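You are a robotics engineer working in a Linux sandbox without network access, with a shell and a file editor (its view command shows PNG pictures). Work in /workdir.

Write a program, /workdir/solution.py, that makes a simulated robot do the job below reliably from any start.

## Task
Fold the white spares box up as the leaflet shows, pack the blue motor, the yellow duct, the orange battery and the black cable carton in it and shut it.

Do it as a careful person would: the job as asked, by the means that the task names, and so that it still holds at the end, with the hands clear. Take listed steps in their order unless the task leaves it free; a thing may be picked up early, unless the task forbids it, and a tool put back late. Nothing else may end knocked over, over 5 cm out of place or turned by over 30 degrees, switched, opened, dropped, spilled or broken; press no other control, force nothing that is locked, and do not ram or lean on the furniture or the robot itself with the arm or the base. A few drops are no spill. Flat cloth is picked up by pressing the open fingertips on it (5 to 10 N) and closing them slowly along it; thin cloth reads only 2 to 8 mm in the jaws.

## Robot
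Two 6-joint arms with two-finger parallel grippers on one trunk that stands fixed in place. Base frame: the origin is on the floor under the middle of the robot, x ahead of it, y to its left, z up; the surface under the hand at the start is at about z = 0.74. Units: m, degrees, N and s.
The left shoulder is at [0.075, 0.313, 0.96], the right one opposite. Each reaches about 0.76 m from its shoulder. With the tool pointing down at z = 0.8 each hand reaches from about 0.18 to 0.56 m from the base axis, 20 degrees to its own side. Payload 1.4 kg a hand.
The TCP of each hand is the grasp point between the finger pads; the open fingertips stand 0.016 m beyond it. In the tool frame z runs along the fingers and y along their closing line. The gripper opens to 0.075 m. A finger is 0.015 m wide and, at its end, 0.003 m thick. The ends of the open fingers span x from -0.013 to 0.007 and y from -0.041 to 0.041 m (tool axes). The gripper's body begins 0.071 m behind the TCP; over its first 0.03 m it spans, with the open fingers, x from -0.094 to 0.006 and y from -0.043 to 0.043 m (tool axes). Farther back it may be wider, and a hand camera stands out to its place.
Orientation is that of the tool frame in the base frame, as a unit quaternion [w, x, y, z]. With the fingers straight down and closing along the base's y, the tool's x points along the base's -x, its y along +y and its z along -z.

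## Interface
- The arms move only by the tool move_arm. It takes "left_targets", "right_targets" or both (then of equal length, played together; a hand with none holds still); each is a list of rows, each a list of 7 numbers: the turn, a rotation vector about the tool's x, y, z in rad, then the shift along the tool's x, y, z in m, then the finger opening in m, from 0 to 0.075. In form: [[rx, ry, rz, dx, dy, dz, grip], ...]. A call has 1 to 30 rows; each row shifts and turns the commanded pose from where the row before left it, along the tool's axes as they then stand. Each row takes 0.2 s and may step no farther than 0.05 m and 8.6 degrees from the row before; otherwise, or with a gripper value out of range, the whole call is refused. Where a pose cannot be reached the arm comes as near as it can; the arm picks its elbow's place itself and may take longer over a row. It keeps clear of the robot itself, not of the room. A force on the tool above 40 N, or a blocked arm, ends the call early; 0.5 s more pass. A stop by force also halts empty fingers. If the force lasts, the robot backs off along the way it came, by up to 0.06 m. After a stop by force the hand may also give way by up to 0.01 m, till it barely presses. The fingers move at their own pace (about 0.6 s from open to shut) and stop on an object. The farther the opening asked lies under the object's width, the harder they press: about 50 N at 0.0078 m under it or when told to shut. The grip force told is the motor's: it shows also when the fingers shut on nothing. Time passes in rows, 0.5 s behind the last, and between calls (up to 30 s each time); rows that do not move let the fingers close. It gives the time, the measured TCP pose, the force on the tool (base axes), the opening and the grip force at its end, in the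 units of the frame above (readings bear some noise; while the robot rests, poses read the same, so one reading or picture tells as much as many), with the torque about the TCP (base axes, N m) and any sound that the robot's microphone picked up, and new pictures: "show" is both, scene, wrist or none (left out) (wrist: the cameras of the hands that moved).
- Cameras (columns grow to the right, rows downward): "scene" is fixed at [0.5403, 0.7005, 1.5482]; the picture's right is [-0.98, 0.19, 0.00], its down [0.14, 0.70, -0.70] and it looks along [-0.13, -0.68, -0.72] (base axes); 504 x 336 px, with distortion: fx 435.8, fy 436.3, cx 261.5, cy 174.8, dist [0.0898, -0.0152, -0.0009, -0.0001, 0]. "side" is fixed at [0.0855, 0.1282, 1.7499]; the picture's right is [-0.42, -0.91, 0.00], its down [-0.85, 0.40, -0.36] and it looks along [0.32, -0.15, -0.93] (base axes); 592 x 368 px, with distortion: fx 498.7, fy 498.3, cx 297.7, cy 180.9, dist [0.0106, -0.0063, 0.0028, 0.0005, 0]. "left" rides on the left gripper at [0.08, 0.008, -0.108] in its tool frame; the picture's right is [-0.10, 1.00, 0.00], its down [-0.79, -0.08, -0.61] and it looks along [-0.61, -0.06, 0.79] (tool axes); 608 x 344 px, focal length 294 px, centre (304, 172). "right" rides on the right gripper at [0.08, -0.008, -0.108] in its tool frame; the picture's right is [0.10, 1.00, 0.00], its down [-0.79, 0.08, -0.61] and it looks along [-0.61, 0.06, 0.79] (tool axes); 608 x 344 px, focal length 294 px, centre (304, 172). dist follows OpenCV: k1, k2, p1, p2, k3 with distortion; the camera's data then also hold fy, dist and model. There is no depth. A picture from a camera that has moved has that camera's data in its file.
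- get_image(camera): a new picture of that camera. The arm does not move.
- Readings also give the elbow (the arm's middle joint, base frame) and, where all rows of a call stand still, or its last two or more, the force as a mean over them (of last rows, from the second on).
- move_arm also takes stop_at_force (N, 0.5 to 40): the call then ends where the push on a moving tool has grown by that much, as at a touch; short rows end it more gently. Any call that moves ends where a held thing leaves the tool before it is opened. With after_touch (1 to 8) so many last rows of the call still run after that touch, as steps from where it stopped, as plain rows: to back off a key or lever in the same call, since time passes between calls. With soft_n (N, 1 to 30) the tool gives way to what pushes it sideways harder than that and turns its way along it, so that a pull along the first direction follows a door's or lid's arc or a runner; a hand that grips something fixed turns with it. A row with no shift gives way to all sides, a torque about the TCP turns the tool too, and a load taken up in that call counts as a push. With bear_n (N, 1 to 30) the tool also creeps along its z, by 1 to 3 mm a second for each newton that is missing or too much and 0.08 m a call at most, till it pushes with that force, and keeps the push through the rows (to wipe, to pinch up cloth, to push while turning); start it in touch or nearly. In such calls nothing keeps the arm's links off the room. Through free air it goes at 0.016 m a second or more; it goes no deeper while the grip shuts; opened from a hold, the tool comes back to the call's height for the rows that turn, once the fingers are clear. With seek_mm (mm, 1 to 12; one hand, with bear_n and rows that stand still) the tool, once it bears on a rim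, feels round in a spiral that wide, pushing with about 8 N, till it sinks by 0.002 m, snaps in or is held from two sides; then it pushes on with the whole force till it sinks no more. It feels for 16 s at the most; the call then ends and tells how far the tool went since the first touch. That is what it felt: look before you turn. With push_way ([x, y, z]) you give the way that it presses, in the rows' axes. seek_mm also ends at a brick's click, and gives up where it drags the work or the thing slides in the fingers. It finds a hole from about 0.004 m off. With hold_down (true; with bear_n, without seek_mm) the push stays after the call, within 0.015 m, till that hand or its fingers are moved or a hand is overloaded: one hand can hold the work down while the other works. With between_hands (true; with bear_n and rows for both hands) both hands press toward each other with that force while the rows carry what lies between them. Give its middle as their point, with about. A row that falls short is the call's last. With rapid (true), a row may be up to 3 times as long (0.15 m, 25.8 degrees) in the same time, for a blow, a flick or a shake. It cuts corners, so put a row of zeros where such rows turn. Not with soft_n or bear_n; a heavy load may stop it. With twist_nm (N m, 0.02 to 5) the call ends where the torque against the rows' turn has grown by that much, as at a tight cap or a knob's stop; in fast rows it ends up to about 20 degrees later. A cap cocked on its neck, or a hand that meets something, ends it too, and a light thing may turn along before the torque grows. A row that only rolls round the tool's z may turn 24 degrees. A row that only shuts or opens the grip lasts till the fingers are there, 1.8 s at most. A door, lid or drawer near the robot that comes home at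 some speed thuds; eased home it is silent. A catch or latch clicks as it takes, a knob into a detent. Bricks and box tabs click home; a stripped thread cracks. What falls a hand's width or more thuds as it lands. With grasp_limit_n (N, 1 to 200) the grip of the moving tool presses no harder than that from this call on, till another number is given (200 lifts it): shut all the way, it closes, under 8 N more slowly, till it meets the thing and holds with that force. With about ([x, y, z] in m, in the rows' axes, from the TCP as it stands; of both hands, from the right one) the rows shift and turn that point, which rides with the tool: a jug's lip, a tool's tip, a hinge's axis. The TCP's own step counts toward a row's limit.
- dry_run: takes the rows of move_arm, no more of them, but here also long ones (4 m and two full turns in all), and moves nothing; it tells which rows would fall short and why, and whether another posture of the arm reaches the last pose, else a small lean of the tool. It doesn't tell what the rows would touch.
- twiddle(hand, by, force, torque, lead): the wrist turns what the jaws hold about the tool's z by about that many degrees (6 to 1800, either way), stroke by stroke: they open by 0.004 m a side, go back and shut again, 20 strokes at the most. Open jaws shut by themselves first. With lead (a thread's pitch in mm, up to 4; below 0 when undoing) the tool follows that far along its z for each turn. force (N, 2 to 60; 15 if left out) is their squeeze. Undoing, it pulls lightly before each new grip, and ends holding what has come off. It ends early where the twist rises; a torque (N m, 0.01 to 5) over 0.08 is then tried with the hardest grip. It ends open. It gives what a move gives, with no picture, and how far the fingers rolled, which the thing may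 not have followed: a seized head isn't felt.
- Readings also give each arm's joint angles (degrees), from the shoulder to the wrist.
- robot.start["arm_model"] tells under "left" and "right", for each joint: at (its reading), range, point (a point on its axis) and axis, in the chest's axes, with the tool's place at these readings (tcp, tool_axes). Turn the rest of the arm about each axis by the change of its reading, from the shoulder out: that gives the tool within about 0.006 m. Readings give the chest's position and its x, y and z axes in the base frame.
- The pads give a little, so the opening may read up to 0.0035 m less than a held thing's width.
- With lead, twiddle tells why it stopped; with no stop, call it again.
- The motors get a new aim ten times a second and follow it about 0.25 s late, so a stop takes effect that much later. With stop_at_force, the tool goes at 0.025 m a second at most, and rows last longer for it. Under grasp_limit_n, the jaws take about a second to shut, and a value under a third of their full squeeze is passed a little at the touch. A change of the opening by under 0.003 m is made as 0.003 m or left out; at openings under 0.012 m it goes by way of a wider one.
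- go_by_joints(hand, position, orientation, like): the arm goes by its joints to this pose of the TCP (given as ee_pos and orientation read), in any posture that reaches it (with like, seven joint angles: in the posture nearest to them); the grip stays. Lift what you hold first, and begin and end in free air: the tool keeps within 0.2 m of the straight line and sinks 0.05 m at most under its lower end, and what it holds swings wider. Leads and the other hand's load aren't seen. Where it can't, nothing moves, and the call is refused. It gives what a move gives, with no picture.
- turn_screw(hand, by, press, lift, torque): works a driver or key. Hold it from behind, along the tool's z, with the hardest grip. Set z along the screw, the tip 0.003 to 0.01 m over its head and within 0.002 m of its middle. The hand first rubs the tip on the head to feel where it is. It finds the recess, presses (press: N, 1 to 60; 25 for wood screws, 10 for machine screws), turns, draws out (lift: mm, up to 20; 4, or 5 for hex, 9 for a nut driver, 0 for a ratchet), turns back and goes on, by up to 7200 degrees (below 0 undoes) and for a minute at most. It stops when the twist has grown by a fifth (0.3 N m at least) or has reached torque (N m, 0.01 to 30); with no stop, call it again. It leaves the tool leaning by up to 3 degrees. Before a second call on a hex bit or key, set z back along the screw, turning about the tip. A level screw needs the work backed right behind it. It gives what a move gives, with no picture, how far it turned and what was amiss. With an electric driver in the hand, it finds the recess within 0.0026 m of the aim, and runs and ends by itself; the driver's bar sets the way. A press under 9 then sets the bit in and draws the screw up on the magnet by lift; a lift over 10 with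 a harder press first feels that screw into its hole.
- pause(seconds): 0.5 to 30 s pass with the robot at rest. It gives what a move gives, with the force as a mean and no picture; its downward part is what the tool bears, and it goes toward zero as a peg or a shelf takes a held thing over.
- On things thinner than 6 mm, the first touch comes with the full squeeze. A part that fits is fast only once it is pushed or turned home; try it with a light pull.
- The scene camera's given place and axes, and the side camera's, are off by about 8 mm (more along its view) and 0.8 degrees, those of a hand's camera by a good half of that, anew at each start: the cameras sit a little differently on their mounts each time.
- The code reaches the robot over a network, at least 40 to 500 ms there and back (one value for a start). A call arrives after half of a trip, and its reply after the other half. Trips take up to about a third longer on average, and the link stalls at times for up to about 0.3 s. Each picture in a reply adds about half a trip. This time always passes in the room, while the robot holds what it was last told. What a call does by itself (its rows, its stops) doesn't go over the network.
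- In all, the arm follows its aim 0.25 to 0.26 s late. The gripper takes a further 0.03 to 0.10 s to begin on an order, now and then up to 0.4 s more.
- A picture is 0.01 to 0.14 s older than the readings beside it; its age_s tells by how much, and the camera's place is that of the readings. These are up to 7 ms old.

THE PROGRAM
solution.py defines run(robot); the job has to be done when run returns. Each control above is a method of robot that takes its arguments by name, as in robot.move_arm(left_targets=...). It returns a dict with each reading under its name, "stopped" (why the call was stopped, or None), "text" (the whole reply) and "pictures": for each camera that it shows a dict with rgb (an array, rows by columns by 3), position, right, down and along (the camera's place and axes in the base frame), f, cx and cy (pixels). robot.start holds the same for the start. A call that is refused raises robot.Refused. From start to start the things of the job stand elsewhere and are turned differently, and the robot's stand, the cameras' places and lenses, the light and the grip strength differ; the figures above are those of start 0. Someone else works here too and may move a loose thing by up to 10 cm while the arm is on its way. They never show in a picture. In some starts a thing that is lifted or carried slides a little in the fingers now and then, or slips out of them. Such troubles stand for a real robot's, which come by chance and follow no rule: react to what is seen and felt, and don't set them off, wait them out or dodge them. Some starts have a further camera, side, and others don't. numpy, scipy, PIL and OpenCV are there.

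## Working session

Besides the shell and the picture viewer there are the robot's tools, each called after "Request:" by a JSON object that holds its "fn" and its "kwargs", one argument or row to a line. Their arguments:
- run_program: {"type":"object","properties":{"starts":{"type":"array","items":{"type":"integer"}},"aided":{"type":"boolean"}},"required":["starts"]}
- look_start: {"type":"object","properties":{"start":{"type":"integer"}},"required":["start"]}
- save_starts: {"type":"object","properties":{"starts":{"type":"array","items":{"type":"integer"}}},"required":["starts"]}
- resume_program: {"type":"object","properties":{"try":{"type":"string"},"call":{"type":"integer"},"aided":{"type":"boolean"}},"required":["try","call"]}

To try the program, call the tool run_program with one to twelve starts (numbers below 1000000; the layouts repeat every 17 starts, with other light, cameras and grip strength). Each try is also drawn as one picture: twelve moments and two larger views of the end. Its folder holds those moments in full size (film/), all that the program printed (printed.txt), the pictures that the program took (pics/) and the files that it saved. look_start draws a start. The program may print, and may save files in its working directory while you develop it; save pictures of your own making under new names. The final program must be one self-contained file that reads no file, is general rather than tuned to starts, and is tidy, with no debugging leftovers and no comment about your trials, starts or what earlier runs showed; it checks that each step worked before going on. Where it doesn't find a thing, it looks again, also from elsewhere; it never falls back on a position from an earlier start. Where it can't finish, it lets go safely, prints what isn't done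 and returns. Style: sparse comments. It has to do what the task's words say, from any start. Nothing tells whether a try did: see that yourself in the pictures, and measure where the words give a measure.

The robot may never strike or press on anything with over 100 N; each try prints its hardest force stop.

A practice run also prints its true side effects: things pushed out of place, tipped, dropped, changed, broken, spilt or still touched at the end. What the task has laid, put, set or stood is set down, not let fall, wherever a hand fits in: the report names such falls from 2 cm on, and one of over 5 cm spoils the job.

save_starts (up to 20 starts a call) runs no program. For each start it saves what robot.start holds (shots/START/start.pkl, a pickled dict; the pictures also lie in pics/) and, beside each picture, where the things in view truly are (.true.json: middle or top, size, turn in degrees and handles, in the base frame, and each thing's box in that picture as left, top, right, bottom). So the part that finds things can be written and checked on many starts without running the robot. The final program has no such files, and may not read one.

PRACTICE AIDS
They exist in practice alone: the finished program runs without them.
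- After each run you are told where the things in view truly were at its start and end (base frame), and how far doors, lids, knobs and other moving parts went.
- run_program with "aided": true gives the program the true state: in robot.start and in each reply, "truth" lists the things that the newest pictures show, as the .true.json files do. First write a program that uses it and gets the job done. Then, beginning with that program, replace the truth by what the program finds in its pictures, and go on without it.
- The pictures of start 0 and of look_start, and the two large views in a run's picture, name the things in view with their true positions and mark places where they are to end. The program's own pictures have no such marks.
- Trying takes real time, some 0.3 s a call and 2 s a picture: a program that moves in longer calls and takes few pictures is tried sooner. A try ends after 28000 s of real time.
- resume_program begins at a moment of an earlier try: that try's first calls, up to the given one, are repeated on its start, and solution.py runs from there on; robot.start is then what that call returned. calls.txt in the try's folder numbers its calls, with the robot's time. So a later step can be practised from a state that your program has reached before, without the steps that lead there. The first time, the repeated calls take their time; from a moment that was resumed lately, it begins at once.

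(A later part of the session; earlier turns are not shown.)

```bash
cd /workdir; sed -n 420,560p src/g_skills.py
```

```text
    close_in(rig, hand, way(0, 200, height=8))
    rig.move({hand: [way(0, 172, height=8), way(8, 172, 40, 0, 1)]}, 60)
    rig.move({holder: [up(grip, 5)]}, 100)
    rig.move({holder: [Way(grip, 0, -10 * Z)]}, 30)
    rig.move({hand: [way(a, 170 - 0.15 * max(a - 60, 0), 40 - 0.3 * max(a - 80, 0), 1.5, np.interp(a, [20, 60], [1, 0]))
                     for a in range(10, 111, 10)]}, 120)
    rig.pause(2)
    rig.move({hand: [way(a, 170) for a in (100, 80, 60, 50)] + [way(48, 215)]}, 160)
    rig.box = rig.box.bent({'back wall': 45, 'lid': 11})
    release(rig, holder)
    look(rig)


def fold_wing(rig, name, slant):
    box, hand = rig.box, rig.left
    sense = 1 if 'left' in name else -1

    def way(angle, gap=0, torque=0, back=0):
        wing = box.bent({name: angle}).crease(name)
        grip = wing @ frame(np.array([[0, 0, -sense], [-1, 0, 0], [0, sense, 0]]), (25 * sense, 27, 0)) @ turn(Y, slant)
        return Way(grip @ shift(0, 0, -back), gap, 0 * Z, torque * wing[:3, 0])

    now = box.angles[name]
    start = next((a for a in np.arange(now, now + 28, 2) if min(hand.slack(way(a, 0, 0, back)) for back in (0, 50)) > 5), now + 28)
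    rig.need(hand.slack(way(158)) / 5, 'the left hand cannot turn so far')
    grip = hold_front(rig, way(start, 50, 0, 50))
    rig.doubt = [*TOP, name]
    rig.move({rig.right: [Way(grip, 0, -10 * Z)]}, 60)
    close_in(rig, hand, way(start, 50, 0, 25))
    rig.move({hand: [way(start, 50), way(start, 8)]}, 80)
    rig.squeeze(hand, 0)
    rig.expect(0.8 < hand.gap < 5, f'the fingers missed the {name}')
    rig.move({hand: [way(a, 0, moment(name, a) * (1 + 0.05 * max(a - 140, 0)))
                     for a in (30, 45, 60, 80, 100, 120, 140, 150, 158) if a > start]}, 100)
    NOTE(rig, 'wing', hand.gap)
    rig.pause(3)
    rig.move({hand: [way(a, 0, 1.8 * (a - 86)) for a in (135, 112, 90)] + [way(90, 16), way(90, 16, 0, 50)]}, 100)
    rig.box = box.bent({name: 90})
    release(rig, rig.right)
    look(rig)


def fold_flap(rig, lean):
    box, hand = rig.box, rig.left

    def way(angle, gap=0, torque=0, back=0):
        give = np.interp(angle, [0, 70], [0, 10])
        flap = box.bent({'flap': angle} | {name: box.angles[name] - give for name in TOP[:2]}).crease('flap')
        grip = flap @ frame(np.array([[-1, 0, 0], [0, 0, -1], [0, -1, 0]]), (0, 14, 0)) @ turn(Y, -lean)
        return Way(grip @ shift(0, 0, -back), gap, 0 * Z, torque * flap[:3, 0])

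    start = box.angles['flap']
    grip = hold_front(rig, way(start, 50, 0, 50))
    rig.doubt = TOP + WINGS
    rig.move({rig.right: [Way(grip, 0, -10 * Z)]}, 60)
    close_in(rig, hand, way(start, 50, 0, 30))
    rig.move({hand: [way(start, 50), way(start, 8)]}, 80)
    rig.squeeze(hand, 0)
    rig.expect(0.8 < hand.gap < 5, 'the fingers missed the flap')
    rig.move({hand: [way(a, 0, moment('flap', a)) for a in (20, 40, 60, 80, 100, 112) if a > start]}, 100)
    rig.move({hand: [way(a, 0, 4 * (a - 56)) for a in (94, 76, 58)] + [way(58, 40), way(58, 40, 0, 50)]}, 100)
    rig.box = box.bent({'back wall': 34, 'lid': 8, 'flap': 52})
    release(rig, rig.right)
    look(rig)


def tucked(box, ajar):
    """Whether the flap is in and the lid no farther ajar than that."""
    wall, lid, flap = (box.angles[name] for name in TOP)
    return wall > 88 - ajar and wall + lid > 180 - ajar and flap > 45


def shut_lid(rig):
    """The left hand brings the lid over and presses it down; the flat of the right fingers guides the flap in behind the front wall."""
    box, hand, guide = rig.box, rig.left, rig.right
    back, front = box.hinge('back wall'), box.hinge('front wall')

    def on_lid(wall, angle, out, gap, slant, push=0, inward=0, off=0):
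        lid = box.bent({'back wall': wall, 'lid': angle}).crease('lid')
        top = fingers(back, slant, at(lid, (0, out, -1.5 - off)), gap, push * lid[:3, 2], -gap / 2)
        rear = fingers(back, slant, 0 * Z, gap, -inward * back[:3, 1], gap / 2)
        return top._replace(force=top.force + rear.force, torque=top.torque + rear.torque)

    def astride(ajar, push, inward=0, loose=0):
        slant = np.interp(ajar, [0, 10], [22, 34]) - loose
        return on_lid(90, 90 - ajar, 58, min((58 * cos(ajar) + 1.5 + loose) / cos(slant), 75), slant, push, inward)

    def fence(out, height, slant=10, inward=0):
        pose = front @ shift(0, out, height - 1.5) @ turn(X, -slant) @ frame(-np.array([Y, X, Z])) @ shift(-9.5, 0, 0)
        return Way(pose, 20, -inward * front[:3, 1])

    def ajar():
        _, y, z = felt(hand, back, -hand.gap / 2)
        return heading([-y, z - 42.6])

    def press_home():
        rig.move({hand: [astride(-2, 14, 0, 6)]}, 60)
        NOTE(rig, 'home', ajar())
        rig.move({hand: [astride(-2, 0, 0, 8), up(astride(-2, 0, 0, 10), 70)]}, 80)
        look(rig)

    wall, angle = box.angles['back wall'], box.angles['lid']
    if tucked(box, 16):
        approach(rig, {hand: up(astride(16, 0, 0, 10), 50), guide: wide(guide)})
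        rig.doubt, rig.box = TOP, box.bent(dict.fromkeys(TOP, 90))
        rig.move({hand: [astride(16, 0, 0, 10), astride(8, 10, 0, 4)]}, 60)
        return press_home()
    out, over = np.interp(wall + angle, [60, 85], [92, 40]), max(26, angle + 4)
    entry = on_lid(wall, angle, out + 38, 0, 40, off=25)
    approach(rig, {hand: up(entry, 30), guide: fence(16, 70, 25)})
    rig.doubt = TOP
    rig.move({hand: [entry, on_lid(wall, angle, out, 0, 40, off=15)], guide: [fence(16, 28, 25), fence(3, 28, 25)]}, 120)
    rig.box = box.bent({'back wall': 90, 'lid': 90, 'flap': 90})
    rig.move({hand: [on_lid(wall + (90 - wall) * t, angle + (over - angle) * t, out + (min(out, 72) - out) * t, 60 * t * t, 40, 1.5 * t)
                     for t in (0.35, 0.7, 1)] + [on_lid(90, max(over + 4, 48), 58, 75, min(30, 74 - over), 3.5), astride(25, 3, 0, 15)]}, 90)
    NOTE(rig, 'over', ajar())
    rig.expect(ajar() < 34, 'the lid will not come over')
    rig.move({guide: [fence(28, 28, 25), fence(28, 55, 25), fence(28, 55)], hand: [astride(25, 3, 0, loose) for loose in (15, 8, 0)]}, 120)
    rig.settle(guide)
    for out, force in ((4, 2), (-10, 5), (-12, 7), (-14, 9), (-15, 11), (-16, 13), (-17, 15)):
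        rig.move({guide: [fence(out, 55, 8, force)], hand: [astride(max(26 - force / 2, 21), 3, 0.4 * force)]}, 40)
        NOTE(rig, 'tuck', force, felt(hand, back, -hand.gap / 2), felt(hand, back, hand.gap / 2), at(inv(front), guide.touch((9.5, 0, 0))))
        if at(inv(front), guide.touch((9.5, 0, 0)))[1] < -14:
            break
    rig.move({guide: [fence(-14, 54, 10, 0.7 * force)], hand: [astride(12, 15)]}, 60)
    rig.move({guide: [fence(-12, 62, 14, 3), fence(-6, 76, 14)], hand: [astride(10, 15), astride(8, 13)]}, 25)
    NOTE(rig, 'in', ajar())
    rig.move({guide: [fence(50, 85, 14)], hand: [astride(2, 14, 0, 4)]}, 60)
    press_home()
```

```bash
cd /workdir; cat src/b_rig.py
```

```text
Way = namedtuple('Way', 'pose grip force torque', defaults=(None, np.zeros(3), np.zeros(3)))


def as_way(way):
    return way if isinstance(way, Way) else Way(way)


def up(way, height, grip=None):
    way = as_way(way)
    return Way(shift(0, 0, height) @ way.pose, way.grip if grip is None else grip)


def gist(how):
    return [round(v / 12) if isinstance(v, float) else v for v in how if not isinstance(v, (list, np.ndarray))]


def play(force):
    """How far the readings run ahead of a loaded fingertip."""
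    return np.array([2.2, 2.2, 0.7]) * force / np.hypot(np.linalg.norm(force), 2.5) + np.array([0.28, 0.28, 0.1]) * force


class Hand:
    """One arm. Its poses are those of the point between the fingertips, as it truly lies."""

    def __init__(self, name, reading):
        self.name = name
        self.side = 1 if name == 'left' else -1
        self.shoulder = SHOULDER * [1, -self.side, 1]
        self.aim = None
        self.read(reading)
        self.mount = inv(links(self.side, self.q)[-1] @ shift(TCP_TO_TIP)) @ lens(reading['pictures'][name])
        self.correct(np.zeros(18))
        self.load = np.zeros((0, 4))
        self.grip = min(self.gap, 75)
        self.rest(self.motors)

    def read(self, reading):
        w, *xyz = reading[self.name + '_orientation']
        R = Rotation.from_quat([*xyz, w]).as_matrix()
        self.q = self.motors = solve(self.side, frame(R, 1000 * np.array(reading[self.name + '_ee_pos'])))
        if self.aim is not None:
            self.q = self.motors - BACKLASH * np.tanh((self.aim - self.motors) / 0.12)
        self.gap = 1000 * reading[self.name + '_finger_gap']
        self.force = np.array(reading[self.name + '_force'])

    def correct(self, errors):
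        """Takes in the joints' offsets and how far the arm's foot and the camera lie off their places."""
        self.offsets = errors[:6] + (0.3, 1.3, 0, 0, 0.3, 0)
        self.foot = shift(self.shoulder) @ nudge(errors[6:12] + (0, 0, 0, 0, -1.1, 0)) @ shift(-self.shoulder)
        self.camera = self.mount @ nudge(errors[12:])

    def rest(self, aim):
        self.aim, self.goal = aim, Way(self.pose(), self.grip)

    def pose(self, q=None):
        q = self.q if q is None else q
        return self.foot @ links(self.side, q + self.offsets + droop(q))[-1] @ shift(TCP_TO_TIP)

    def eye(self, q=None):
        return self.pose(q) @ self.camera

    def body(self, q=None, gap=None):
        q = self.q if q is None else q
        return body([self.foot @ T for T in links(self.side, q + self.offsets + droop(q))], self.gap if gap is None else gap)

    def told(self, q=None, gap=None):
        """The arm where its aim lies; this is what the robot keeps clear of itself."""
        aim = self.aim if q is None else q + self.aim - self.q
        return np.vstack(body(links(self.side, aim), self.gap if gap is None else gap)[:6])

    def joints(self, pose):
        q = solve(self.side, inv(self.foot) @ pose @ shift(-TCP_TO_TIP)) - self.offsets
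        return q - droop(q - droop(q))

    def slack(self, way):
        q = self.joints(way.pose)
        return min(margin(q), margin(q + self.bias(way, q)) + 2) if way.force.any() else margin(q)

    def nearest(self, pose):
        """Joint angles that come near a pose, be it in reach or not."""
        for lean in range(0, 45, 3):
            along = np.cross(pose[:3, 3] - self.shoulder, Z)
            q = self.joints(turn(unit(along), lean, pose[:3, 3]) @ pose)
            if q[2] > LIMITS[2, 0] + 4 and q[3] < LIMITS[3, 1] - 2:
                break
        return np.clip(q, LIMITS[:, 0] + 1.5, LIMITS[:, 1] - 1.5)

    def bias(self, way, q):
        """How far the soft joints' aims must lie off q to press as the way asks."""
        J = jacobian(self.side, q)
        return J.T @ np.r_[way.force, way.torque] / STIFFNESS + np.degrees(np.linalg.solve(J, np.r_[play(way.force), 0, 0, 0]))

    def touch(self, point=(0, 0, 0)):
        """Where a point of the fingertips lies under the present load."""
        return at(self.pose(), point) - play(self.push())

    def push(self):
        """The force that the fingertips put on the world, from how far the joints have given way."""
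        J = jacobian(self.side, self.q)[:3].T / (STIFFNESS * STICK)[:, None]
        return np.linalg.lstsq(J, (self.aim - self.q) / STICK, rcond=None)[0]

    def lead(self, ways):
        """Joint aims that run ahead of the ways by what the joints' friction holds back."""
        last = self.joints(self.goal.pose)
        ahead = np.clip(self.aim - last - self.bias(self.goal, last), -1.5 * STICK, 1.5 * STICK)
        aims = []
        for way in ways:
            q = self.joints(way.pose)
            ahead += np.clip(np.abs(q - last) / 0.25, 0, 1) * (np.sign(q - last) * STICK - ahead)
            aims.append(q + ahead + self.bias(way, q))
            last = q
        return aims

    def trimmed(self):
        """The joint aim that should take out the present error in free air."""
        error = self.joints(self.goal.pose) - self.q
        sign = np.sign(error)
        ahead = sign * np.clip(sign * (self.aim - self.q), 0.8 * STICK, 2.5 * STICK)
        return np.where(np.abs(error) > 0.08, self.q + error + ahead, self.aim)

    def step(self, aim):
        return inv(links(self.side, self.aim)[-1]) @ links(self.side, aim)[-1]

    def row(self, aim, grip):
        aim = np.clip(aim, LIMITS[:, 0] + 0.1, LIMITS[:, 1] - 0.1)
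        step, self.aim, self.grip = self.step(aim), aim, grip
        return [round(float(v), 7) for v in (*np.radians(spin(step)), *step[:3, 3] / 1000, np.clip(grip, 0, 75) / 1000)]


class Rig:
    """The robot, with what it knows of the room, the box and the parts."""

    def __init__(self, robot):
        self.robot = robot
        self.left, self.right = self.hands = [Hand(name, robot.start) for name in ('left', 'right')]
        self.eyes = {name: lens(picture) for name, picture in robot.start['pictures'].items() if name not in ('left', 'right')}
        self.room = self.box = None
        self.parts, self.packed, self.held = {}, {}, None
        self.stage, self.tidy = 0, False
        self.doubt, self.fixed, self.heard = (), (), ''
        self.rehearsing, self.ease, self.swept = False, 1, []
        self.failed, self.tried = [], []

    def other(self, hand):
        return self.left if hand is self.right else self.right

    def facing(self, crease):
        """The hand on whose side a panel lies."""
        return self.left if crease[1, 1] > 0 else self.right

    def take(self, reply):
        for hand in self.hands:
            hand.read(reply)
        self.heard += ' '.join(re.findall(r'heard.*', reply['text']))
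        self.reply = reply
        debug(self)
        return reply

    def pause(self, seconds):
        if not self.rehearsing:
            self.take(self.robot.pause(seconds=seconds))

    def view(self, name, picture=None):
        picture = picture or self.robot.get_image(camera=name)['pictures'][name]
        hand = next((h for h in self.hands if h.name == name), None)
        view = View(name, picture, hand.eye() if hand else self.eyes[name])
        view.hand, view.q = hand, hand and hand.q
        view.arms = [(h, h.q, h.gap) for h in self.hands]
        view.hide()
        return view

    def send(self, steps, jolts=0, **options):
        """Plays steps of {hand: (joint aim, grip)}. A stop drops both hands' aims; after a jolt they are taken up again."""
        while steps:
            moving = list(steps[0])
            rows, sent = {h: [] for h in moving}, [{h: (h.aim, h.grip) for h in self.hands}]
            while steps and len(sent) <= 30 and list(steps[0]) == moving:
                gone = [h.step(steps[0][h][0]) for h in moving]
                parts = 1 + int(max(max(np.linalg.norm(T[:3, 3]) / 48, np.linalg.norm(spin(T)) / 8.3) for T in gone))
                step = steps.pop(0) if parts == 1 else {h: (h.aim + (q - h.aim) / parts, g) for h, (q, g) in steps[0].items()}
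                for h in moving:
                    rows[h].append(h.row(*step[h]))
                sent.append(sent[-1] | step)
            try:
                reply = self.take(self.robot.move_arm(**{h.name + '_targets': rows[h] for h in moving}, show='none', **options))
            except self.robot.Refused as refusal:
                for h in moving:
                    h.aim, h.grip = sent[0][h]
                raise Trouble(str(refusal))
            if reply['stopped']:
                row = re.search(r'row (\d+)', reply['stopped'])
                for h in self.hands:
                    h.aim = h.motors
                if not (row and jolts):
                    for h in self.hands:
                        h.rest(h.aim)
                    raise Trouble(reply['stopped'])
                jolts, row = jolts - 1, int(row[1])
                steps = [{h: (h.aim + t * (q - h.aim), g) for h, (q, g) in sent[row - 1].items()}
                         for t in np.linspace(0, 1, 11)[1:]] + sent[row:] + steps
            elif short := re.findall(r'(\w+) hand out of reach.*?row (\d+).*?short by ([\d.]+)', reply['text']):
                row, missing = int(short[0][1]), {name: 1000 * float(length) for name, _, length in short}
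                for h in moving:
                    h.aim, h.grip = sent[row][h]
                    last = sent[row - 1][h][0]
                    h.rest(h.aim + (last - h.aim) * min(missing.get(h.name, 0) / (np.linalg.norm(h.step(last)[:3, 3]) + 0.1), 1))
                raise Trouble('the arm fell short')

    def move(self, paths, speed=120):
        """Plays ways for one hand or, in step, for both."""
        ways = {h: [h.goal] for h in paths}
        for step in zip(*paths.values()):
            ends, count = dict(zip(paths, map(as_way, step))), 1
            for h, b in ends.items():
                a = ways[h][-1]
                b = ends[h] = b._replace(grip=a.grip if b.grip is None else b.grip)
                gone = inv(a.pose) @ b.pose
                far = np.linalg.norm(gone[:3, 3]) + 2.5 * np.linalg.norm(b.force - a.force)
                count = max(count, far / (0.2 * speed), abs(b.grip - a.grip) / max(0.2 * speed, 12),
                            np.linalg.norm(spin(gone)) / min(7, 0.12 * speed))
            count = int(np.ceil(count / (6 if self.rehearsing else 1) - 0.05))
            for h, b in ends.items():
                a = ways[h][-1]
                ways[h] += [Way(blend(a.pose, b.pose, t), *(u + t * (v - u) for u, v in zip(a[1:], b[1:])))
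                            for t in np.arange(1, count + 1) / count]
        for h, path in ways.items():
            self.need(min(map(h.slack, path[1:])) / 5, f'the {h.name} hand cannot reach so far')
        if self.rehearsing:
            for step in list(zip(*ways.values()))[1:]:
                self.imagine(dict(zip(paths, step)))
        else:
            aims = [zip(h.lead(path[1:]), [way.grip for way in path[1:]]) for h, path in ways.items()]
            pressing = any(way.force.any() or way.torque.any() for path in ways.values() for way in path)
            self.send([dict(zip(paths, step)) for step in zip(*aims)], jolts=3 if pressing else 0)
        for h in paths:
            h.goal = ways[h][-1]

    def settle(self, *hands, within=1.5):
        for _ in range(0 if self.rehearsing else 4):
            off = [h for h in hands if np.linalg.norm((h.pose() - h.goal.pose)[:3, 3]) > within]
            if off:
                self.send([{h: (h.trimmed(), h.grip) for h in off}])

    def squeeze(self, hand, grip, limit=200):
        if not self.rehearsing:
            self.send([{hand: (hand.aim, grip)}], jolts=3, grasp_limit_n=limit)
        hand.goal = hand.goal._replace(grip=grip)

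    def clearance(self, postures, working=False):
        """The least room round hands in these (joint angles, opening); working fingers may touch the box and the table."""
        bodies = {h: np.vstack(h.body(*postures.get(h, ()))[:6]) for h in self.hands}
        told = {h: h.told(*postures.get(h, ())) for h in self.hands}
        apart = between(*(balls[2 * len(FINGER):] * (1, 1, 1, 1.2) for balls in told.values()))
        gaps = [between(*bodies.values()) + 8, max(apart, 4.6 + 0.07 * apart)]
        for h in postures:
            gaps.append((from_trunk(told[h][:, :3]) - told[h][:, 3]).min() - 9)
            balls = np.r_[np.c_[at(h.pose(postures[h][0]), h.load[:, :3]), h.load[:, 3]], bodies[h]]
            gaps.append(self.room_round(balls))
            balls = balls[len(h.load) + 2 * len(FINGER):] if working else balls
            heights = balls[:, 2] - TABLE - (0 if self.room else 70)
            if self.box:
                heights = np.minimum(heights, self.box.distance(balls[:, :3], self.doubt if working else ()))
            gaps.append((heights - balls[:, 3]).min())
        return min(gaps)

    def room_round(self, balls):
        points = balls[:, :3]
        apart = [from_trunk(points)]
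        apart += [thing.distance(points) for name, thing in [('', self.room), *self.parts.items()] if thing and name != self.held]
        if self.rehearsing:
            self.swept = [*self.swept, balls[balls[:, 2] - balls[:, 3] < TABLE + 40]]
        return (np.min(apart, axis=0) - balls[:, 3]).min()

    def need(self, ease, what):
        """Ease is 1 for ample room and 0 for none; a rehearsal asks for some to spare."""
        self.ease = min(self.ease, ease)
        if ease < (0.2 if self.rehearsing else 0):
            raise Trouble(what)

    def expect(self, fact, what):
        if not (fact or self.rehearsing):
            raise Trouble(what)

    def imagine(self, ways):
        for h, way in ways.items():
            h.q, h.gap = h.joints(way.pose), way.grip
            h.aim = h.q + h.bias(way, h.q) if way.force.any() else h.q
            self.need(way.pose[2, 3] > TABLE + 6 or self.room.bears(way.pose[:3, 3]), 'a finger would miss the table')
        self.need(self.clearance({h: (h.q, h.gap) for h in ways}, working=True) / 15, 'an arm would come too near something')

    def rehearse(self, skill, *how):
        """Goes through a skill in thought only; gives its ease and what it would sweep over."""
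        kept = [(thing, copy(vars(thing))) for thing in (self, *self.hands)]
        self.rehearsing, self.ease, self.swept = True, 1, []
        self.parts, self.packed = copy(self.parts), copy(self.packed)
        try:
            skill(self, *how)
            return self.ease, self.swept
        except Trouble as trouble:
            WHY.append(str(trouble))
            return 0, self.swept
        finally:
            for thing, state in kept:
                vars(thing).update(state)

    def choose(self, skill, ways):
        """The first way in which a skill would go with ease, else the easiest, else None."""
        best, most, wanted = None, 0, 0.85
        for how in ways:
            ease = self.rehearse(skill, *how)[0] * 0.3 ** self.failed.count(gist(how))
            if ease > most:
                best, most = how, ease
            wanted -= 0.05 if ease else 0.005 * bool(most)
            if most >= wanted:
                break
        return best

    def do(self, skill, ways=((),)):
        how = self.choose(skill, ways)
        if how is None:
            raise Trouble(f'there is no room to {skill.__name__.replace("_", " ")}')
        self.attempt(skill, how)

    def attempt(self, skill, how):
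        """A way that goes wrong is noted, so that another is preferred next time."""
        try:
            skill(self, *how)
        except Trouble:
            self.failed = self.failed + [gist(how)]
            raise

    def route(self, ends, height):
        """Joint angles and openings that take the hands up to a height, over and down to their ends, if all is clear."""
        corners = {}
        for h, end in ends.items():
            high = [h.nearest(up(T, TABLE + height - T[2, 3]).pose) if T[2, 3] < TABLE + height else h.joints(T)
                    for T in (h.goal.pose, end.pose)]
            grips = 2 * [h.goal.grip] + 2 * [h.goal.grip if end.grip is None else end.grip]
            corners[h] = np.c_[[h.joints(h.goal.pose), *high, h.joints(end.pose)], grips]
        path = [{h: c[0] for h, c in corners.items()}]
        for leg in range(3):
            gone = [inv(h.pose(c[leg, :6])) @ h.pose(c[leg + 1, :6]) for h, c in corners.items()]
            count = max(max(np.linalg.norm(T[:3, 3]) / 40, np.linalg.norm(spin(T)) / 6.3) for T in gone)
            count = 2 * int(np.ceil(count - 0.02) + (leg == 1))
            path += [{h: c[leg] + (c[leg + 1] - c[leg]) * (i + 1) / count for h, c in corners.items()} for i in range(count)]
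        room = lambda i: self.clearance({h: (v[:6], v[6]) for h, v in path[i].items()})
        first, last = room(0), room(-1)
        for i in np.random.default_rng(0).permutation(len(path)):
            if room(i) < min(12, first - 2 + 3 * i, last - 2 + 3 * (len(path) - 1 - i)):
                return None
        return {h: [Way(h.pose(step[h][:6]), step[h][6]) for step in path[2::2]] for h in ends}

    def travel(self, ends):
        """Takes hands through free air."""
        ends = {h: as_way(end) for h, end in ends.items()}
        for h, end in ends.items():
            self.need(h.slack(end) / 5, f'the {h.name} hand cannot reach so far')
        if self.rehearsing:
            self.imagine({h: end._replace(grip=h.goal.grip if end.grip is None else end.grip) for h, end in ends.items()})
            for h, end in ends.items():
                h.goal = Way(end.pose, h.gap)
            return
        for height in (0, 66, 80, 100, 130, 160, 200, 240, 280):
            route = self.route(ends, height)
            if route:
                return self.move(route, 240)
        if len(ends) == 1:
            raise Trouble('there is no free way for the hand')
        for h in sorted(ends, key=lambda h: h.side * (h.goal.pose - ends[h].pose)[1, 3]):
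            self.travel({h: ends[h]})
```

```bash
cd /workdir; cat dev/dbg.py; cat dev/r.py; cat dev/snap.py; cat dev/sum.py; cut -c1-260 runs/072_start24/log.txt | head -80
```

```text
import pickle, os, sys, glob, time as _time
np.set_printoptions(precision=1, suppress=True, linewidth=200)
PARTS_ = ['left side', 'right side', 'left front ear', 'right front ear', 'left back ear', 'right back ear', 'front wall', 'wall top', 'inner wall', 'back wall', 'lid', 'left lid wing', 'right lid wing', 'lid flap']
MINE = {p: p.replace('lid wing', 'wing').replace('lid flap', 'flap') for p in PARTS_}
SHORT = dict(zip(MINE.values(), 'LS RS LF RF LB RB FW WT IW BW LID LW RW FL'.split()))
TRUTH = {}; WHY = []; SCORES = {}; ROUGH = {}; STEPS = []; DBG = dict(calls=0, log=None, cheat=False)
def log(*a):
    if DBG['log'] is None: DBG['log'] = open('log.txt', 'w', buffering=1)
    print(*a, file=DBG['log'])
_print = print
def print(*a, file=None, **k):
    _print(*a, file=file, **k)
    if file is None: log('>>', *a)
def note(reply):
    for t in reply.get('truth') or []: TRUTH[t['name']] = dict(t, when=reply['time'])
def debug(rig):
    r = rig.reply; note(r)
    for line in r['text'].splitlines():
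        if any(w in line for w in ('sound', 'heard', 'short by', 'thud')): log('  !', r['time'], line[:160])
    if r['stopped']: log("  ! stopped", r['time'], r["stopped"][:120])
def angles():
    return {MINE[p]: TRUTH['white spares box ' + p]['now'] for p in PARTS_ if 'white spares box ' + p in TRUTH}
def true_box():
    b = TRUTH['white spares box']
    return Box(spot(b['centre'][0] * 1000, b['centre'][1] * 1000, b['yaw']), angles())
def pack_views(views):
    return [(v.name, v.picture, [(q, g) for h, q, g in v.arms]) for v in views]
def fmt(v):
    if isinstance(v, Hand): return v.name
    if isinstance(v, (tuple, list)): return '(' + ' '.join(map(fmt, v)) + ')'
    if isinstance(v, (float, np.floating)): return f'{v:.2f}' if abs(v) <= 1 else f'{v:.1f}'
    return str(v)
def NOTE(rig, label, *values):
    if not rig.rehearsing: log(' ', rig.reply['time'], label, *map(fmt, values))
def PRESSED(rig, presses):
    if not rig.rehearsing: NOTE(rig, 'pressed', *[h.touch() - w.pose[:3, 3] for h, w in presses.items()])
class _P(pickle.Pickler):
    def persistent_id(s, o):
        if o is DBG.get('robot'): return 'robot'
        if isinstance(o, type) and globals().get(o.__name__) is o and o.__name__ in ('Rig', 'Hand', 'Way', 'Box', 'Room', 'Part', 'View'): return o.__name__
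class _U(pickle.Unpickler):
    def persistent_load(s, k): return DBG.get('robot') if k == 'robot' else globals()[k]
def save(name, thing):
    with open(name, 'wb') as f: _P(f).dump(thing)
def load(name):
    with open(name, 'rb') as f: return _U(f).load()
def key(r): return '%07.1f_%d' % (r['time'], round(1e4 * sum(r['left_ee_pos']) + 3e4 * sum(r['right_ee_pos'])))
def SURVEY(rig, views):
    save('survey.pkl', dict(start=rig.robot.start, views=pack_views(views), truth=TRUTH))
def MARK(rig):
    if rig.stage:
        save(f'state_{key(rig.reply)}.pkl', (rig, TRUTH))
        if DBG.get('stage') != rig.stage: log('==', rig.reply['time'], 'stage', rig.stage, JOB[rig.stage].what, '| cpu', round(_time.process_time()))
        if rig.stage == 1 and 'white spares box' in TRUTH and DBG.get('stage') != 1:
            DBG['gauge'] = rig.gauge = rig.box.pose @ inv(true_box().pose)
            log('  box', where(rig.box.pose), 'off', where(rig.box.pose) - where(true_box().pose), 'near/right', rig.room.near, rig.room.right, SCORES)
            for n, p in rig.parts.items():
                if n in TRUTH: log('  ', n, where(p.pose), 'off', p.pose[:2, 3] - at(rig.gauge, 1000 * np.array(TRUTH[n]['centre']))[:2], 0 if p.round else round(wrap(where(p.pose)[2] - TRUTH[n]['yaw'], 180)))
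        DBG['stage'] = rig.stage
        if rig.stage >= DBG.get('stop', 99): raise SystemExit
def RESUMED(robot):
    DBG['robot'] = robot; note(robot.start)
    if robot.start['time'] > 0:
        rig, truth = load(min(sorted(glob.glob('/workdir/runs/*/state_*_*.pkl'))[::-1], key=lambda f: np.abs(np.array(f[:-4].split('_')[-2:], float) - np.array(key(robot.start).split('_'), float)) @ (20, 1))); TRUTH.update(truth); DBG['stage'] = -1; rig.fixed = getattr(rig, 'fixed', ROLLED if rig.stage > 5 else ())
    else:
        rig = Rig(robot); rig.reply = robot.start
    return rig
def LOOKED(rig, views, guess, box, share):
    t = rig.reply['time']
    for v in views: note(dict(truth=getattr(v, 'truth', None), time=t))
    rig.swept = []
    save('look_%07.1f.pkl' % t, (rig, pack_views(views), guess, box, TRUTH))
    text = f'  {t} look {where(box.pose)} share {share:.2f}'
    if 'white spares box' in TRUTH and hasattr(rig, 'gauge'):
        true = true_box(); true = true.moved(rig.gauge @ true.pose); a = angles()
        fresh = lambda n: any(TRUTH.get('white spares box ' + p, {}).get('when', -9) >= t - 0.1 for p in PARTS_ if MINE[p] == n)
        text += f' off {where(inv(true.pose) @ box.pose)} ' + ' '.join(f'{SHORT[n]} {box.angles[n]:.0f}/{a.get(n, np.nan):.0f}' + '?' * (not fresh(n)) for n in box.angles if n in rig.doubt or abs(box.angles[n] - a.get(n, 0)) > 3)
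        if DBG['cheat'] and (np.abs(where(inv(true.pose) @ box.pose)).max() > 4 or any(fresh(n) and abs(box.angles[n] - a[n]) > 4 for n in a)):
            box = (true if np.abs(where(inv(true.pose) @ box.pose)).max() > 4 else box).bent(box.angles | {n: a[n] for n in a if fresh(n)}); text += ' CHEAT'
    else:
        text += ' ' + ' '.join(f'{SHORT[n]} {box.angles[n]:.0f}' for n in box.angles if n in rig.doubt or abs(box.angles[n] - guess.angles[n]) > 3)
    log(text)
    return box
def PEEKED(rig, views):
    t = rig.reply['time']; rig.swept = []
    save('peek_%07.1f.pkl' % t, (rig, pack_views(views), rig.box, rig.box, TRUTH))
    if 'white spares box' in TRUTH and hasattr(rig, 'gauge'):
        off = where(inv(rig.gauge @ true_box().pose) @ rig.box.pose)
        if np.abs(off).max() > 4: log('  ', t, 'PEEK box off', off)
_view = Rig.view
def _view_with_truth(self, name, picture=None):
    if picture is None:
        r = self.robot.get_image(camera=name); note(dict(r, time=self.reply['time'])); picture = r['pictures'][name]
    return _view(self, name, picture)
Rig.view = _view_with_truth
_run = run
def run(robot):
    try: _run(robot)
    except SystemExit: print('debug stop')
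    except Exception:
        import traceback; log(traceback.format_exc()); raise
_debug, _send = debug, Rig.send
def debug(rig):
    _debug(rig)
    if DBG.get('trace'):
        a = angles(); b = TRUTH['white spares box']
        log('     ', rig.reply['time'], [round(1000 * v) for v in b['centre']], b['yaw'], b['tilt'], *[f'{SHORT[n]}={a[n]:.1f}' for n in NAMES if n in a and SHORT[n] in DBG['trace'].split() and TRUTH['white spares box ' + next(p for p in PARTS_ if MINE[p] == n)]['when'] == rig.reply['time']], *[h.push() for h in rig.hands if h.name in DBG['trace']])
def _split_send(self, steps, jolts=0, **options):
    n = DBG.get('split') or 10 ** 6
    for i in range(0, len(steps), n): _send(self, steps[i:i + n], jolts, **options)
Rig.send = _split_send
_MARK = MARK
def MARK(rig):
    _MARK(rig); DBG['marks'] = DBG.get('marks', 0) + 1
    if DBG['marks'] > DBG.get('most', 999): raise SystemExit
_rf = roll_front
def roll_front(rig, *a):
    if not rig.rehearsing: DBG.update(trace='LS RS LF RF FW WT IW right', split=3)
    try: _rf(rig, *a)
    finally: DBG.update(trace='', split=0)
roll_front.__name__ = 'roll_front'
_NOTE = NOTE
def NOTE(rig, label, *v):
    _NOTE(rig, label, *v)
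    if label == 'curl' and not rig.rehearsing: SNAP(rig, 'curl%d' % rig.reply['time'])

def SNAP(rig, label):
    if rig.rehearsing: return
    out = []
    for name in (*rig.eyes, 'left', 'right'):
        v = rig.view(name); uv = v.pixels(rig.box.rim()); uv = uv[uv[:, 0] > -1e3]; H, W = v.white.shape
        lo = np.clip(uv.min(0) - 25, 0, (W - 40, H - 40)).astype(int); hi = np.clip(uv.max(0) + 25, lo + 40, (W, H)).astype(int)
        z = min(600 / (hi[0] - lo[0]), 380 / (hi[1] - lo[1]), 5)
        I = cv2.resize(np.uint8(v.rgb[lo[1]:hi[1], lo[0]:hi[0], ::-1]), None, fx=z, fy=z, interpolation=cv2.INTER_CUBIC)
        T = np.zeros((380, 600, 3), np.uint8); T[:I.shape[0], :I.shape[1]] = I[:380, :600]; out.append(T)
    out += [0 * out[0]] * (len(out) % 2)
    cv2.imwrite(f'snap_{label}.png', np.vstack([np.hstack(out[i:i + 2]) for i in range(0, len(out), 2)]))
    a = angles(); log('  snap', label, *[f'{SHORT[n]}={a[n]:.0f}' + '?' * (TRUTH['white spares box ' + next(p for p in PARTS_ if MINE[p] == n)]['when'] < rig.reply['time']) for n in NAMES if n in a])
import sys,glob,re
for d in sorted(glob.glob(f'/workdir/runs/{sys.argv[1]}_start*'), key=lambda d:int(d.split('start')[1])):
    try: L=open(d+'/log.txt').read().splitlines()
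    except OSError: print(d,'no log'); continue
    st=[l for l in L if l.startswith('==')]
    print(d.split('/')[-1],'| stages', ' '.join(l.split()[3]+'@'+l.split()[1].split('.')[0] for l in st), '|', L[-1][:60])
    last=None
    for l in L:
        if ('>> Trying' in l or '!' in l[:4] and 'click' not in l or 'PEEK' in l or 'Error' in l) and l!=last: print('     ',l[:150]); last=l
== 95.7 stage 1 make room | cpu 15
  box [411.4  23.3 158.9] off [ 1.4  1.3 -0.1] near/right 228 -424 {'blue motor': [np.float64(0.52)], 'yellow duct': [np.float64(0.71)], 'orange battery': [np.float64(0.71)], 'black cable carton': [np.float64(0.58)]}
   blue motor [324.7 260.9  24.4] off [-1.3  0.3] 0
   yellow duct [597.6 156.8   5.2] off [-0.1 -0.1] 0
   orange battery [ 652.7 -352.9  141. ] off [1.2 0.3] -2
   black cable carton [ 437. -329.  167.] off [-0.6  1.7] 0
  95.7 awkward (blue motor yellow duct orange battery)
  140.0 down [-5.5 -5.4 -3.4] 49.0
  143.8 parked blue motor [288.  548.   47.4]
  171.9 down [-6.   0.6 -1.3] 48.7
  174.8 parked yellow duct [432.  500.   28.3]
  201.8 down [-3.6 -2.1 -1.3] 19.2
  204.8 parked orange battery [ 512.  -252.     6.1]
== 204.8 stage 2 raise the sides | cpu 30
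  204.8 move to [392.  10.  90.] shove (120 0)
  216.4 pressed [-2.1  0.7  0.6] [-1.8  0.4  1.4]
  224.9 look [400.7  22.2 135. ] share 0.97 off [0.4 0.7 0.1] 
  224.9 move to [392.  10.  90.] shove (120 10)
  239.9 pressed [-6.2  1.9  1.1] [-2.7 -1.1  2.4]
  247.9 look [399.2  15.  115. ] share 0.97 off [-0.3  0.3  0.1] 
  247.9 raise the sides 0.81
  262.6 pressed [-1.9 -1.1  0.6]
  270.3 edge [ 3.  41.7  1.5] 0.02
  277.4 top [ 3.8 15.8  7.1]
  286.6 look [399.2  14.9 115. ] share 0.96 off [-0.3  0.4  0.1] LS 1/-0 RS 1/1
>> Trying to raise the sides: the left side still lies flat.
  294.1 look [399.5  16.1 115. ] share 0.96 off [ 0.7 -0.4  0.2] 
  294.1 raise the sides 0.81
  307.8 pressed [-3.8  3.   0.3]
  317.4 edge [ 2.4 41.1  1.3] 0.37
  324.2 top [ 3.8 16.   7.1]
  333.3 look [399.3  15.4 114.9] share 0.96 off [ 0.1  0.1 -0. ] LS 1/-0 RS 1/0
>> Trying to raise the sides: the left side still lies flat.
  340.8 look [399.4  14.6 114.8] share 0.96 off [-0.7  0.3 -0.1] 
  340.8 move to [392.  10.  90.] shove (120 10)
  355.6 pressed [-3.1  1.3  1.1] [-4.7 -0.8  2.3]
  363.4 look [395.4  15.  102.5] share 0.96 off [-0.2  1.1  0.6] 
  363.4 raise the sides 0.81
  376.7 pressed [-2.4 -4.1  0.8]
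  386.3 edge [ 0.5 41.4  0.7] 0.00
  393.1 top [ 3.1 15.8  6.7]
  401.9 look [395.3  15.6 102.5] share 0.96 off [0.2 0.  0.6] LS 1/-0 RS 0/0
>> Trying to raise the sides: the left side still lies flat.
  409.3 look [394.6  15.  102.4] share 0.96 off [-0.2  0.9  0.5] 
  409.3 raise the sides 0.81
  422.3 pressed [-3.9 -2.9  1. ]
  431.9 edge [ 0.3 41.4  0.9] -0.15
  438.9 top [ 3.4 16.6  7.4]
  447.4 look [394.8  15.4 102.4] share 0.96 off [0.2 0.6 0.5] LS 1/-0 RS 0/0
>> Trying to raise the sides: the left side still lies flat.
  455.0 look [394.9  15.3 102.3] share 0.96 off [0.  0.5 0.5] 
  455.0 move to [392.  10.  90.] shove (150 10)
  468.6 pressed [-3.8  1.8  1.2] [-5.2 -1.2  2.3]
  476.5 look [394.   14.3  98.2] share 0.96 off [0.  0.4 0.4] 
  476.5 move to [392.  10.  90.] shove (120 10)
  490.3 pressed [-4.5  2.2  0.9] [-4.6  0.8  2.4]
  497.9 look [393.6  13.3  96.7] share 0.96 off [-0.9  1.  -0.2] 
  497.9 move to [392.  10.  90.] shove (120 10)
  511.6 pressed [-3.9  0.7  1.3] [-4.1  0.5  2.5]
  519.3 look [393.9  13.6  96. ] share 0.96 off [-0.6  1.6  0.1] 
  519.3 move to [392.  10.  90.] shove (120 10)
  533.1 pressed [-2.3  1.5  1.2] [-4.8 -0.2  2.2]
  540.7 look [394.2  13.6  95.8] share 0.96 off [ 0.4  1.2 -0.1] 
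  540.7 move to [392.  10.  90.] shove (120 10)
  554.4 pressed [-4.   1.6  1. ] [-5.7 -0.8  2.4]
  562.5 look [393.6  13.5  95.6] share 0.96 off [ 0.3  1.8 -0.2] 
  562.5 move to [392.  10.  90.] shove (120 10)
  576.0 pressed [-3.8  2.   1.2] [-3.8 -1.1  2.5]
  583.7 look [393.7  13.   95.3] share 0.96 off [-0.2  1.7  0.4] 
  583.7 move to [392.  10.  90.] shove (120 10)
  597.6 pressed [-2.9  0.9  1.4] [-4.6  1.2  2.4]
  605.3 look [393.6  12.9  95. ] share 0.96 off [-0.4  0.9  0.1] 
  605.3 move to [392.  10.  90.] shove (120 10)
  619.0 pressed [-3.5  0.1  1.3] [-3.3  0.7  2.4]
  627.0 look [393.7  13.   94.9] share 0.96 off [-0.4  0.7  0. ] 
  627.0 move to [392.  10.  90.] shove (120 10)
  640.5 pressed [-4.   2.7  1.2] [-4.3  1.   2.4]
  648.2 look [394.1  12.9  94.7] share 0.96 off [-0.4  0.4 -0.2] 
>> Not done: raise the sides, fold in the ears of the left side, fold in the ears of the right side, roll in the front wall, raise the lid, fold the left wing, fold the right wing, fold the flap, pack the black cable carton, pack the orange battery, pack the y
```

```bash
cd /workdir; for s in 17 18 19 20 21 22 23 24 25 26 27 33; do echo "--- $s"; grep -E -A3 "raise the sides [0-9]" runs/072_start$s/log.txt | grep -E "edge|top|pressed" | head -12 | cut -c1-100 | paste - - - ; grep -E -B1 "raise the sides [0-9]" runs/072_start$s/log.txt | grep look | cut -c1-60| head -4; grep -E "^  box" runs/072_start$s/log.txt | cut -c1-60; done
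```

```text
--- 17
  147.6 pressed [-3.1 -1.4 -4. ]	  155.9 edge [-1.6 41.8  1.4] 0.67	  162.5 top [ 3.6 19.   6.1]
  292.7 pressed [-7.2  1.2 -1.7]	  383.2 pressed [-7.1  0.7 -2.2]	  417.4 pressed [-4.9  3.7 -1.8]
  279.8 look [437.9  71.2 101.3] share 0.84 off [-0.4 -1.5  
  371.7 look [413.3  10.   90.1] share 0.85 off [ 0.8 -0.8 -
  404.9 look [413.9   9.2  90. ] share 0.84 off [ 1.  -1.4 -
  box [437.3  71.3 101.2] off [-4.7  2.3  0.2] near/right 19
--- 18
  159.0 pressed [-4.7 -5.3  1. ]	  167.3 edge [-0.  41.6 -0.2] -0.52	  173.4 top [ 1.2 40.2 -1.1]
  287.0 pressed [ 1.6  3.1 -1.2]		
  277.1 look [416.8  79.2  69.5] share 0.88 off [-0.4 -0.5 -
  box [418.4  79.7  69.6] off [2.4 5.7 0.6] near/right 280 -
--- 19
  169.2 pressed [-0.  -3.2  2.6]	  176.8 edge [ 0.  41.4  1. ] 0.52	  182.7 top [ 0.4 17.2  4.8]
  284.5 pressed [-3.4  4.8 -2.1]		
  161.2 look [445.    9.5  90.2] share 0.96 off [-0.3  1.5  
  274.9 look [448.2   9.8  90.4] share 0.73 off [ 0.  -2.7  
  box [519.5   7.7  90.9] off [-1.5 -5.3 -0.1] near/right 32
--- 20
  161.1 pressed [-1.8  3.9  3.2]	  167.3 edge [-4.2 42.8  2.2] 1.3	  173.3 top [-5.8 28.7  2.8]
  278.1 pressed [-3.  -4.5 -0.5]		
  152.4 look [407.8  24.6 -82. ] share 0.97 off [-0.1  0.7  
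  268.8 look [406.9  23.  -82. ] share 0.78 off [0.5 0.7 0.1
  box [427.1  59.4 -65.1] off [-3.9  1.4 -0.1] near/right 27
--- 21
  249.6 pressed [-5.3 -2.9  1.8]	  254.7 edge [-0.3 42.4  2. ] 1.3	  261.0 top [-2.9 24.1 13.1]
  379.5 pressed [-4.1 -6.3 -0.7]		
  238.2 look [409.6  -7.6 -96.3] share 0.97 off [ 1.   0.6 -
  367.6 look [408.9  -9.3 -96.4] share 0.71 off [1.7 1.  0.7
  box [ 440.1  -67.5 -107.1] off [-3.9 -2.5 -0.1] near/right
--- 22
  166.9 pressed [-4.5  1.1  1.8]	  172.9 edge [-1.2 41.8  1.2] 0.59	  178.9 top [ 1.5 42.  -0.7]
  300.0 pressed [-8.3 -5.3 -1.3]		
  159.2 look [307.7  24.2 -85.4] share 0.97 off [ 0.4 -1.8 -
  292.4 look [325.4  11.2 -90.4] share 0.85 off [ 0.5 -1.  -
  box [255.6  55.  -72.3] off [-9.4 -1.  -0.3] near/right 19
--- 23
  155.8 pressed [-3.2  3.3  1.8]	  162.4 edge [-2.9 42.4  1.9] 1.6	  168.5 top [-4.9 15.8  6.5]
  280.6 pressed [1.4 8.2 0.5]		
  270.5 look [ 368.9  -68.5 -108.8] share 0.89 off [0.6 0.2 
  box [ 368.9  -67.8 -108.4] off [-2.1  2.2 -0.4] near/right
--- 24
  262.6 pressed [-1.9 -1.1  0.6]	  270.3 edge [ 3.  41.7  1.5] 0.02	  277.4 top [ 3.8 15.8  7.1]
  307.8 pressed [-3.8  3.   0.3]	  317.4 edge [ 2.4 41.1  1.3] 0.37	  324.2 top [ 3.8 16.   7.1]
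  376.7 pressed [-2.4 -4.1  0.8]	  386.3 edge [ 0.5 41.4  0.7] 0.00	  393.1 top [ 3.1 15.8  6.7]
  422.3 pressed [-3.9 -2.9  1. ]	  431.9 edge [ 0.3 41.4  0.9] -0.15	  438.9 top [ 3.4 16.6  7.4]
  247.9 look [399.2  15.  115. ] share 0.97 off [-0.3  0.3  
  294.1 look [399.5  16.1 115. ] share 0.96 off [ 0.7 -0.4  
  363.4 look [395.4  15.  102.5] share 0.96 off [-0.2  1.1  
  409.3 look [394.6  15.  102.4] share 0.96 off [-0.2  0.9  
  box [411.4  23.3 158.9] off [ 1.4  1.3 -0.1] near/right 22
--- 25
  162.7 pressed [-2.6  4.3  3.9]	  168.7 edge [ 0.6 42.3  2.2] 1.5	  175.2 top [ 2.  42.  -3.2]
  294.3 pressed [-3.8 -4.   0.3]		
  152.1 look [353.9  13.8 -79.4] share 0.97 off [ 0.4 -1.2 -
  283.1 look [352.8  12.7 -79.3] share 0.82 off [ 0.7 -0.3 -
  box [305.   22.3 -79.8] off [ 9.  -4.7  0.2] near/right 18
--- 26
  205.1 pressed [-1.5 -2.  -0. ]	  213.1 edge [ 1.4 42.   1.6] 1.6	  219.0 top [ 3.7 17.8  8.7]
  241.2 pressed [-0.6 -2.5  0.1]	  249.2 edge [ 2.5 41.2  1.5] 1.5	  255.1 top [ 3.6 18.1  9. ]
  294.1 pressed [-1.1 -3.4  0.6]	  299.6 edge [ 4.  41.7  1.5] 1.3	  305.5 top [ 3.7 18.5  6.5]
  327.1 pressed [-0.3 -2.7  0.5]	  334.2 edge [-0.1 42.   1.4] 1.3	  340.3 top [ 3.8 18.   8.4]
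  195.1 look [390.6  11.2 109.9] share 0.96 off [0.1 0.2 0.3
  232.2 look [390.   11.6 109.9] share 0.96 off [0.7 0.6 0.3
  284.9 look [390.6  12.2  99.1] share 0.96 off [0.2 1.3 0.4
  318.1 look [390.8  12.3  99. ] share 0.96 off [0.3 1.  0.3
  box [ 373.7  -15.7 -178.4] off [ 1.7 -6.7 -0.4] near/right
--- 27
  204.6 pressed [-5.1  2.7  3.5]	  212.4 edge [-1.4 41.6  0.8] 0.88	  218.6 top [-5.3 18.5  5. ]
  331.4 pressed [-3.2 -5.  -2. ]		
  194.7 look [326.6 -26.8 -88.7] share 0.97 off [-0.6 -1.   
  320.3 look [325.8 -27.2 -88.7] share 0.74 off [-0.3 -0.9  
  box [ 260.6 -125.4  -90. ] off [ 2.6  1.6 -0. ] near/right
--- 33
  243.4 pressed [-7.9 -3.9 -0.7]	  251.5 edge [-2.  41.3  1.5] 1.2	  257.6 top [ 2.  17.2  7.4]
  279.6 pressed [-7.6 -0.2 -1.2]	  285.9 edge [ 3.1 41.4  1.7] 1.2	  292.0 top [ 2.  18.2  9.6]
  234.1 look [381.2   3.3  75.8] share 0.96 off [1.4 1.4 0.3
  270.3 look [381.    3.3  75.8] share 0.96 off [0.4 1.3 0.3
  box [333.5  41.   -4.5] off [-2.5  2.  -0.5] near/right 19
```

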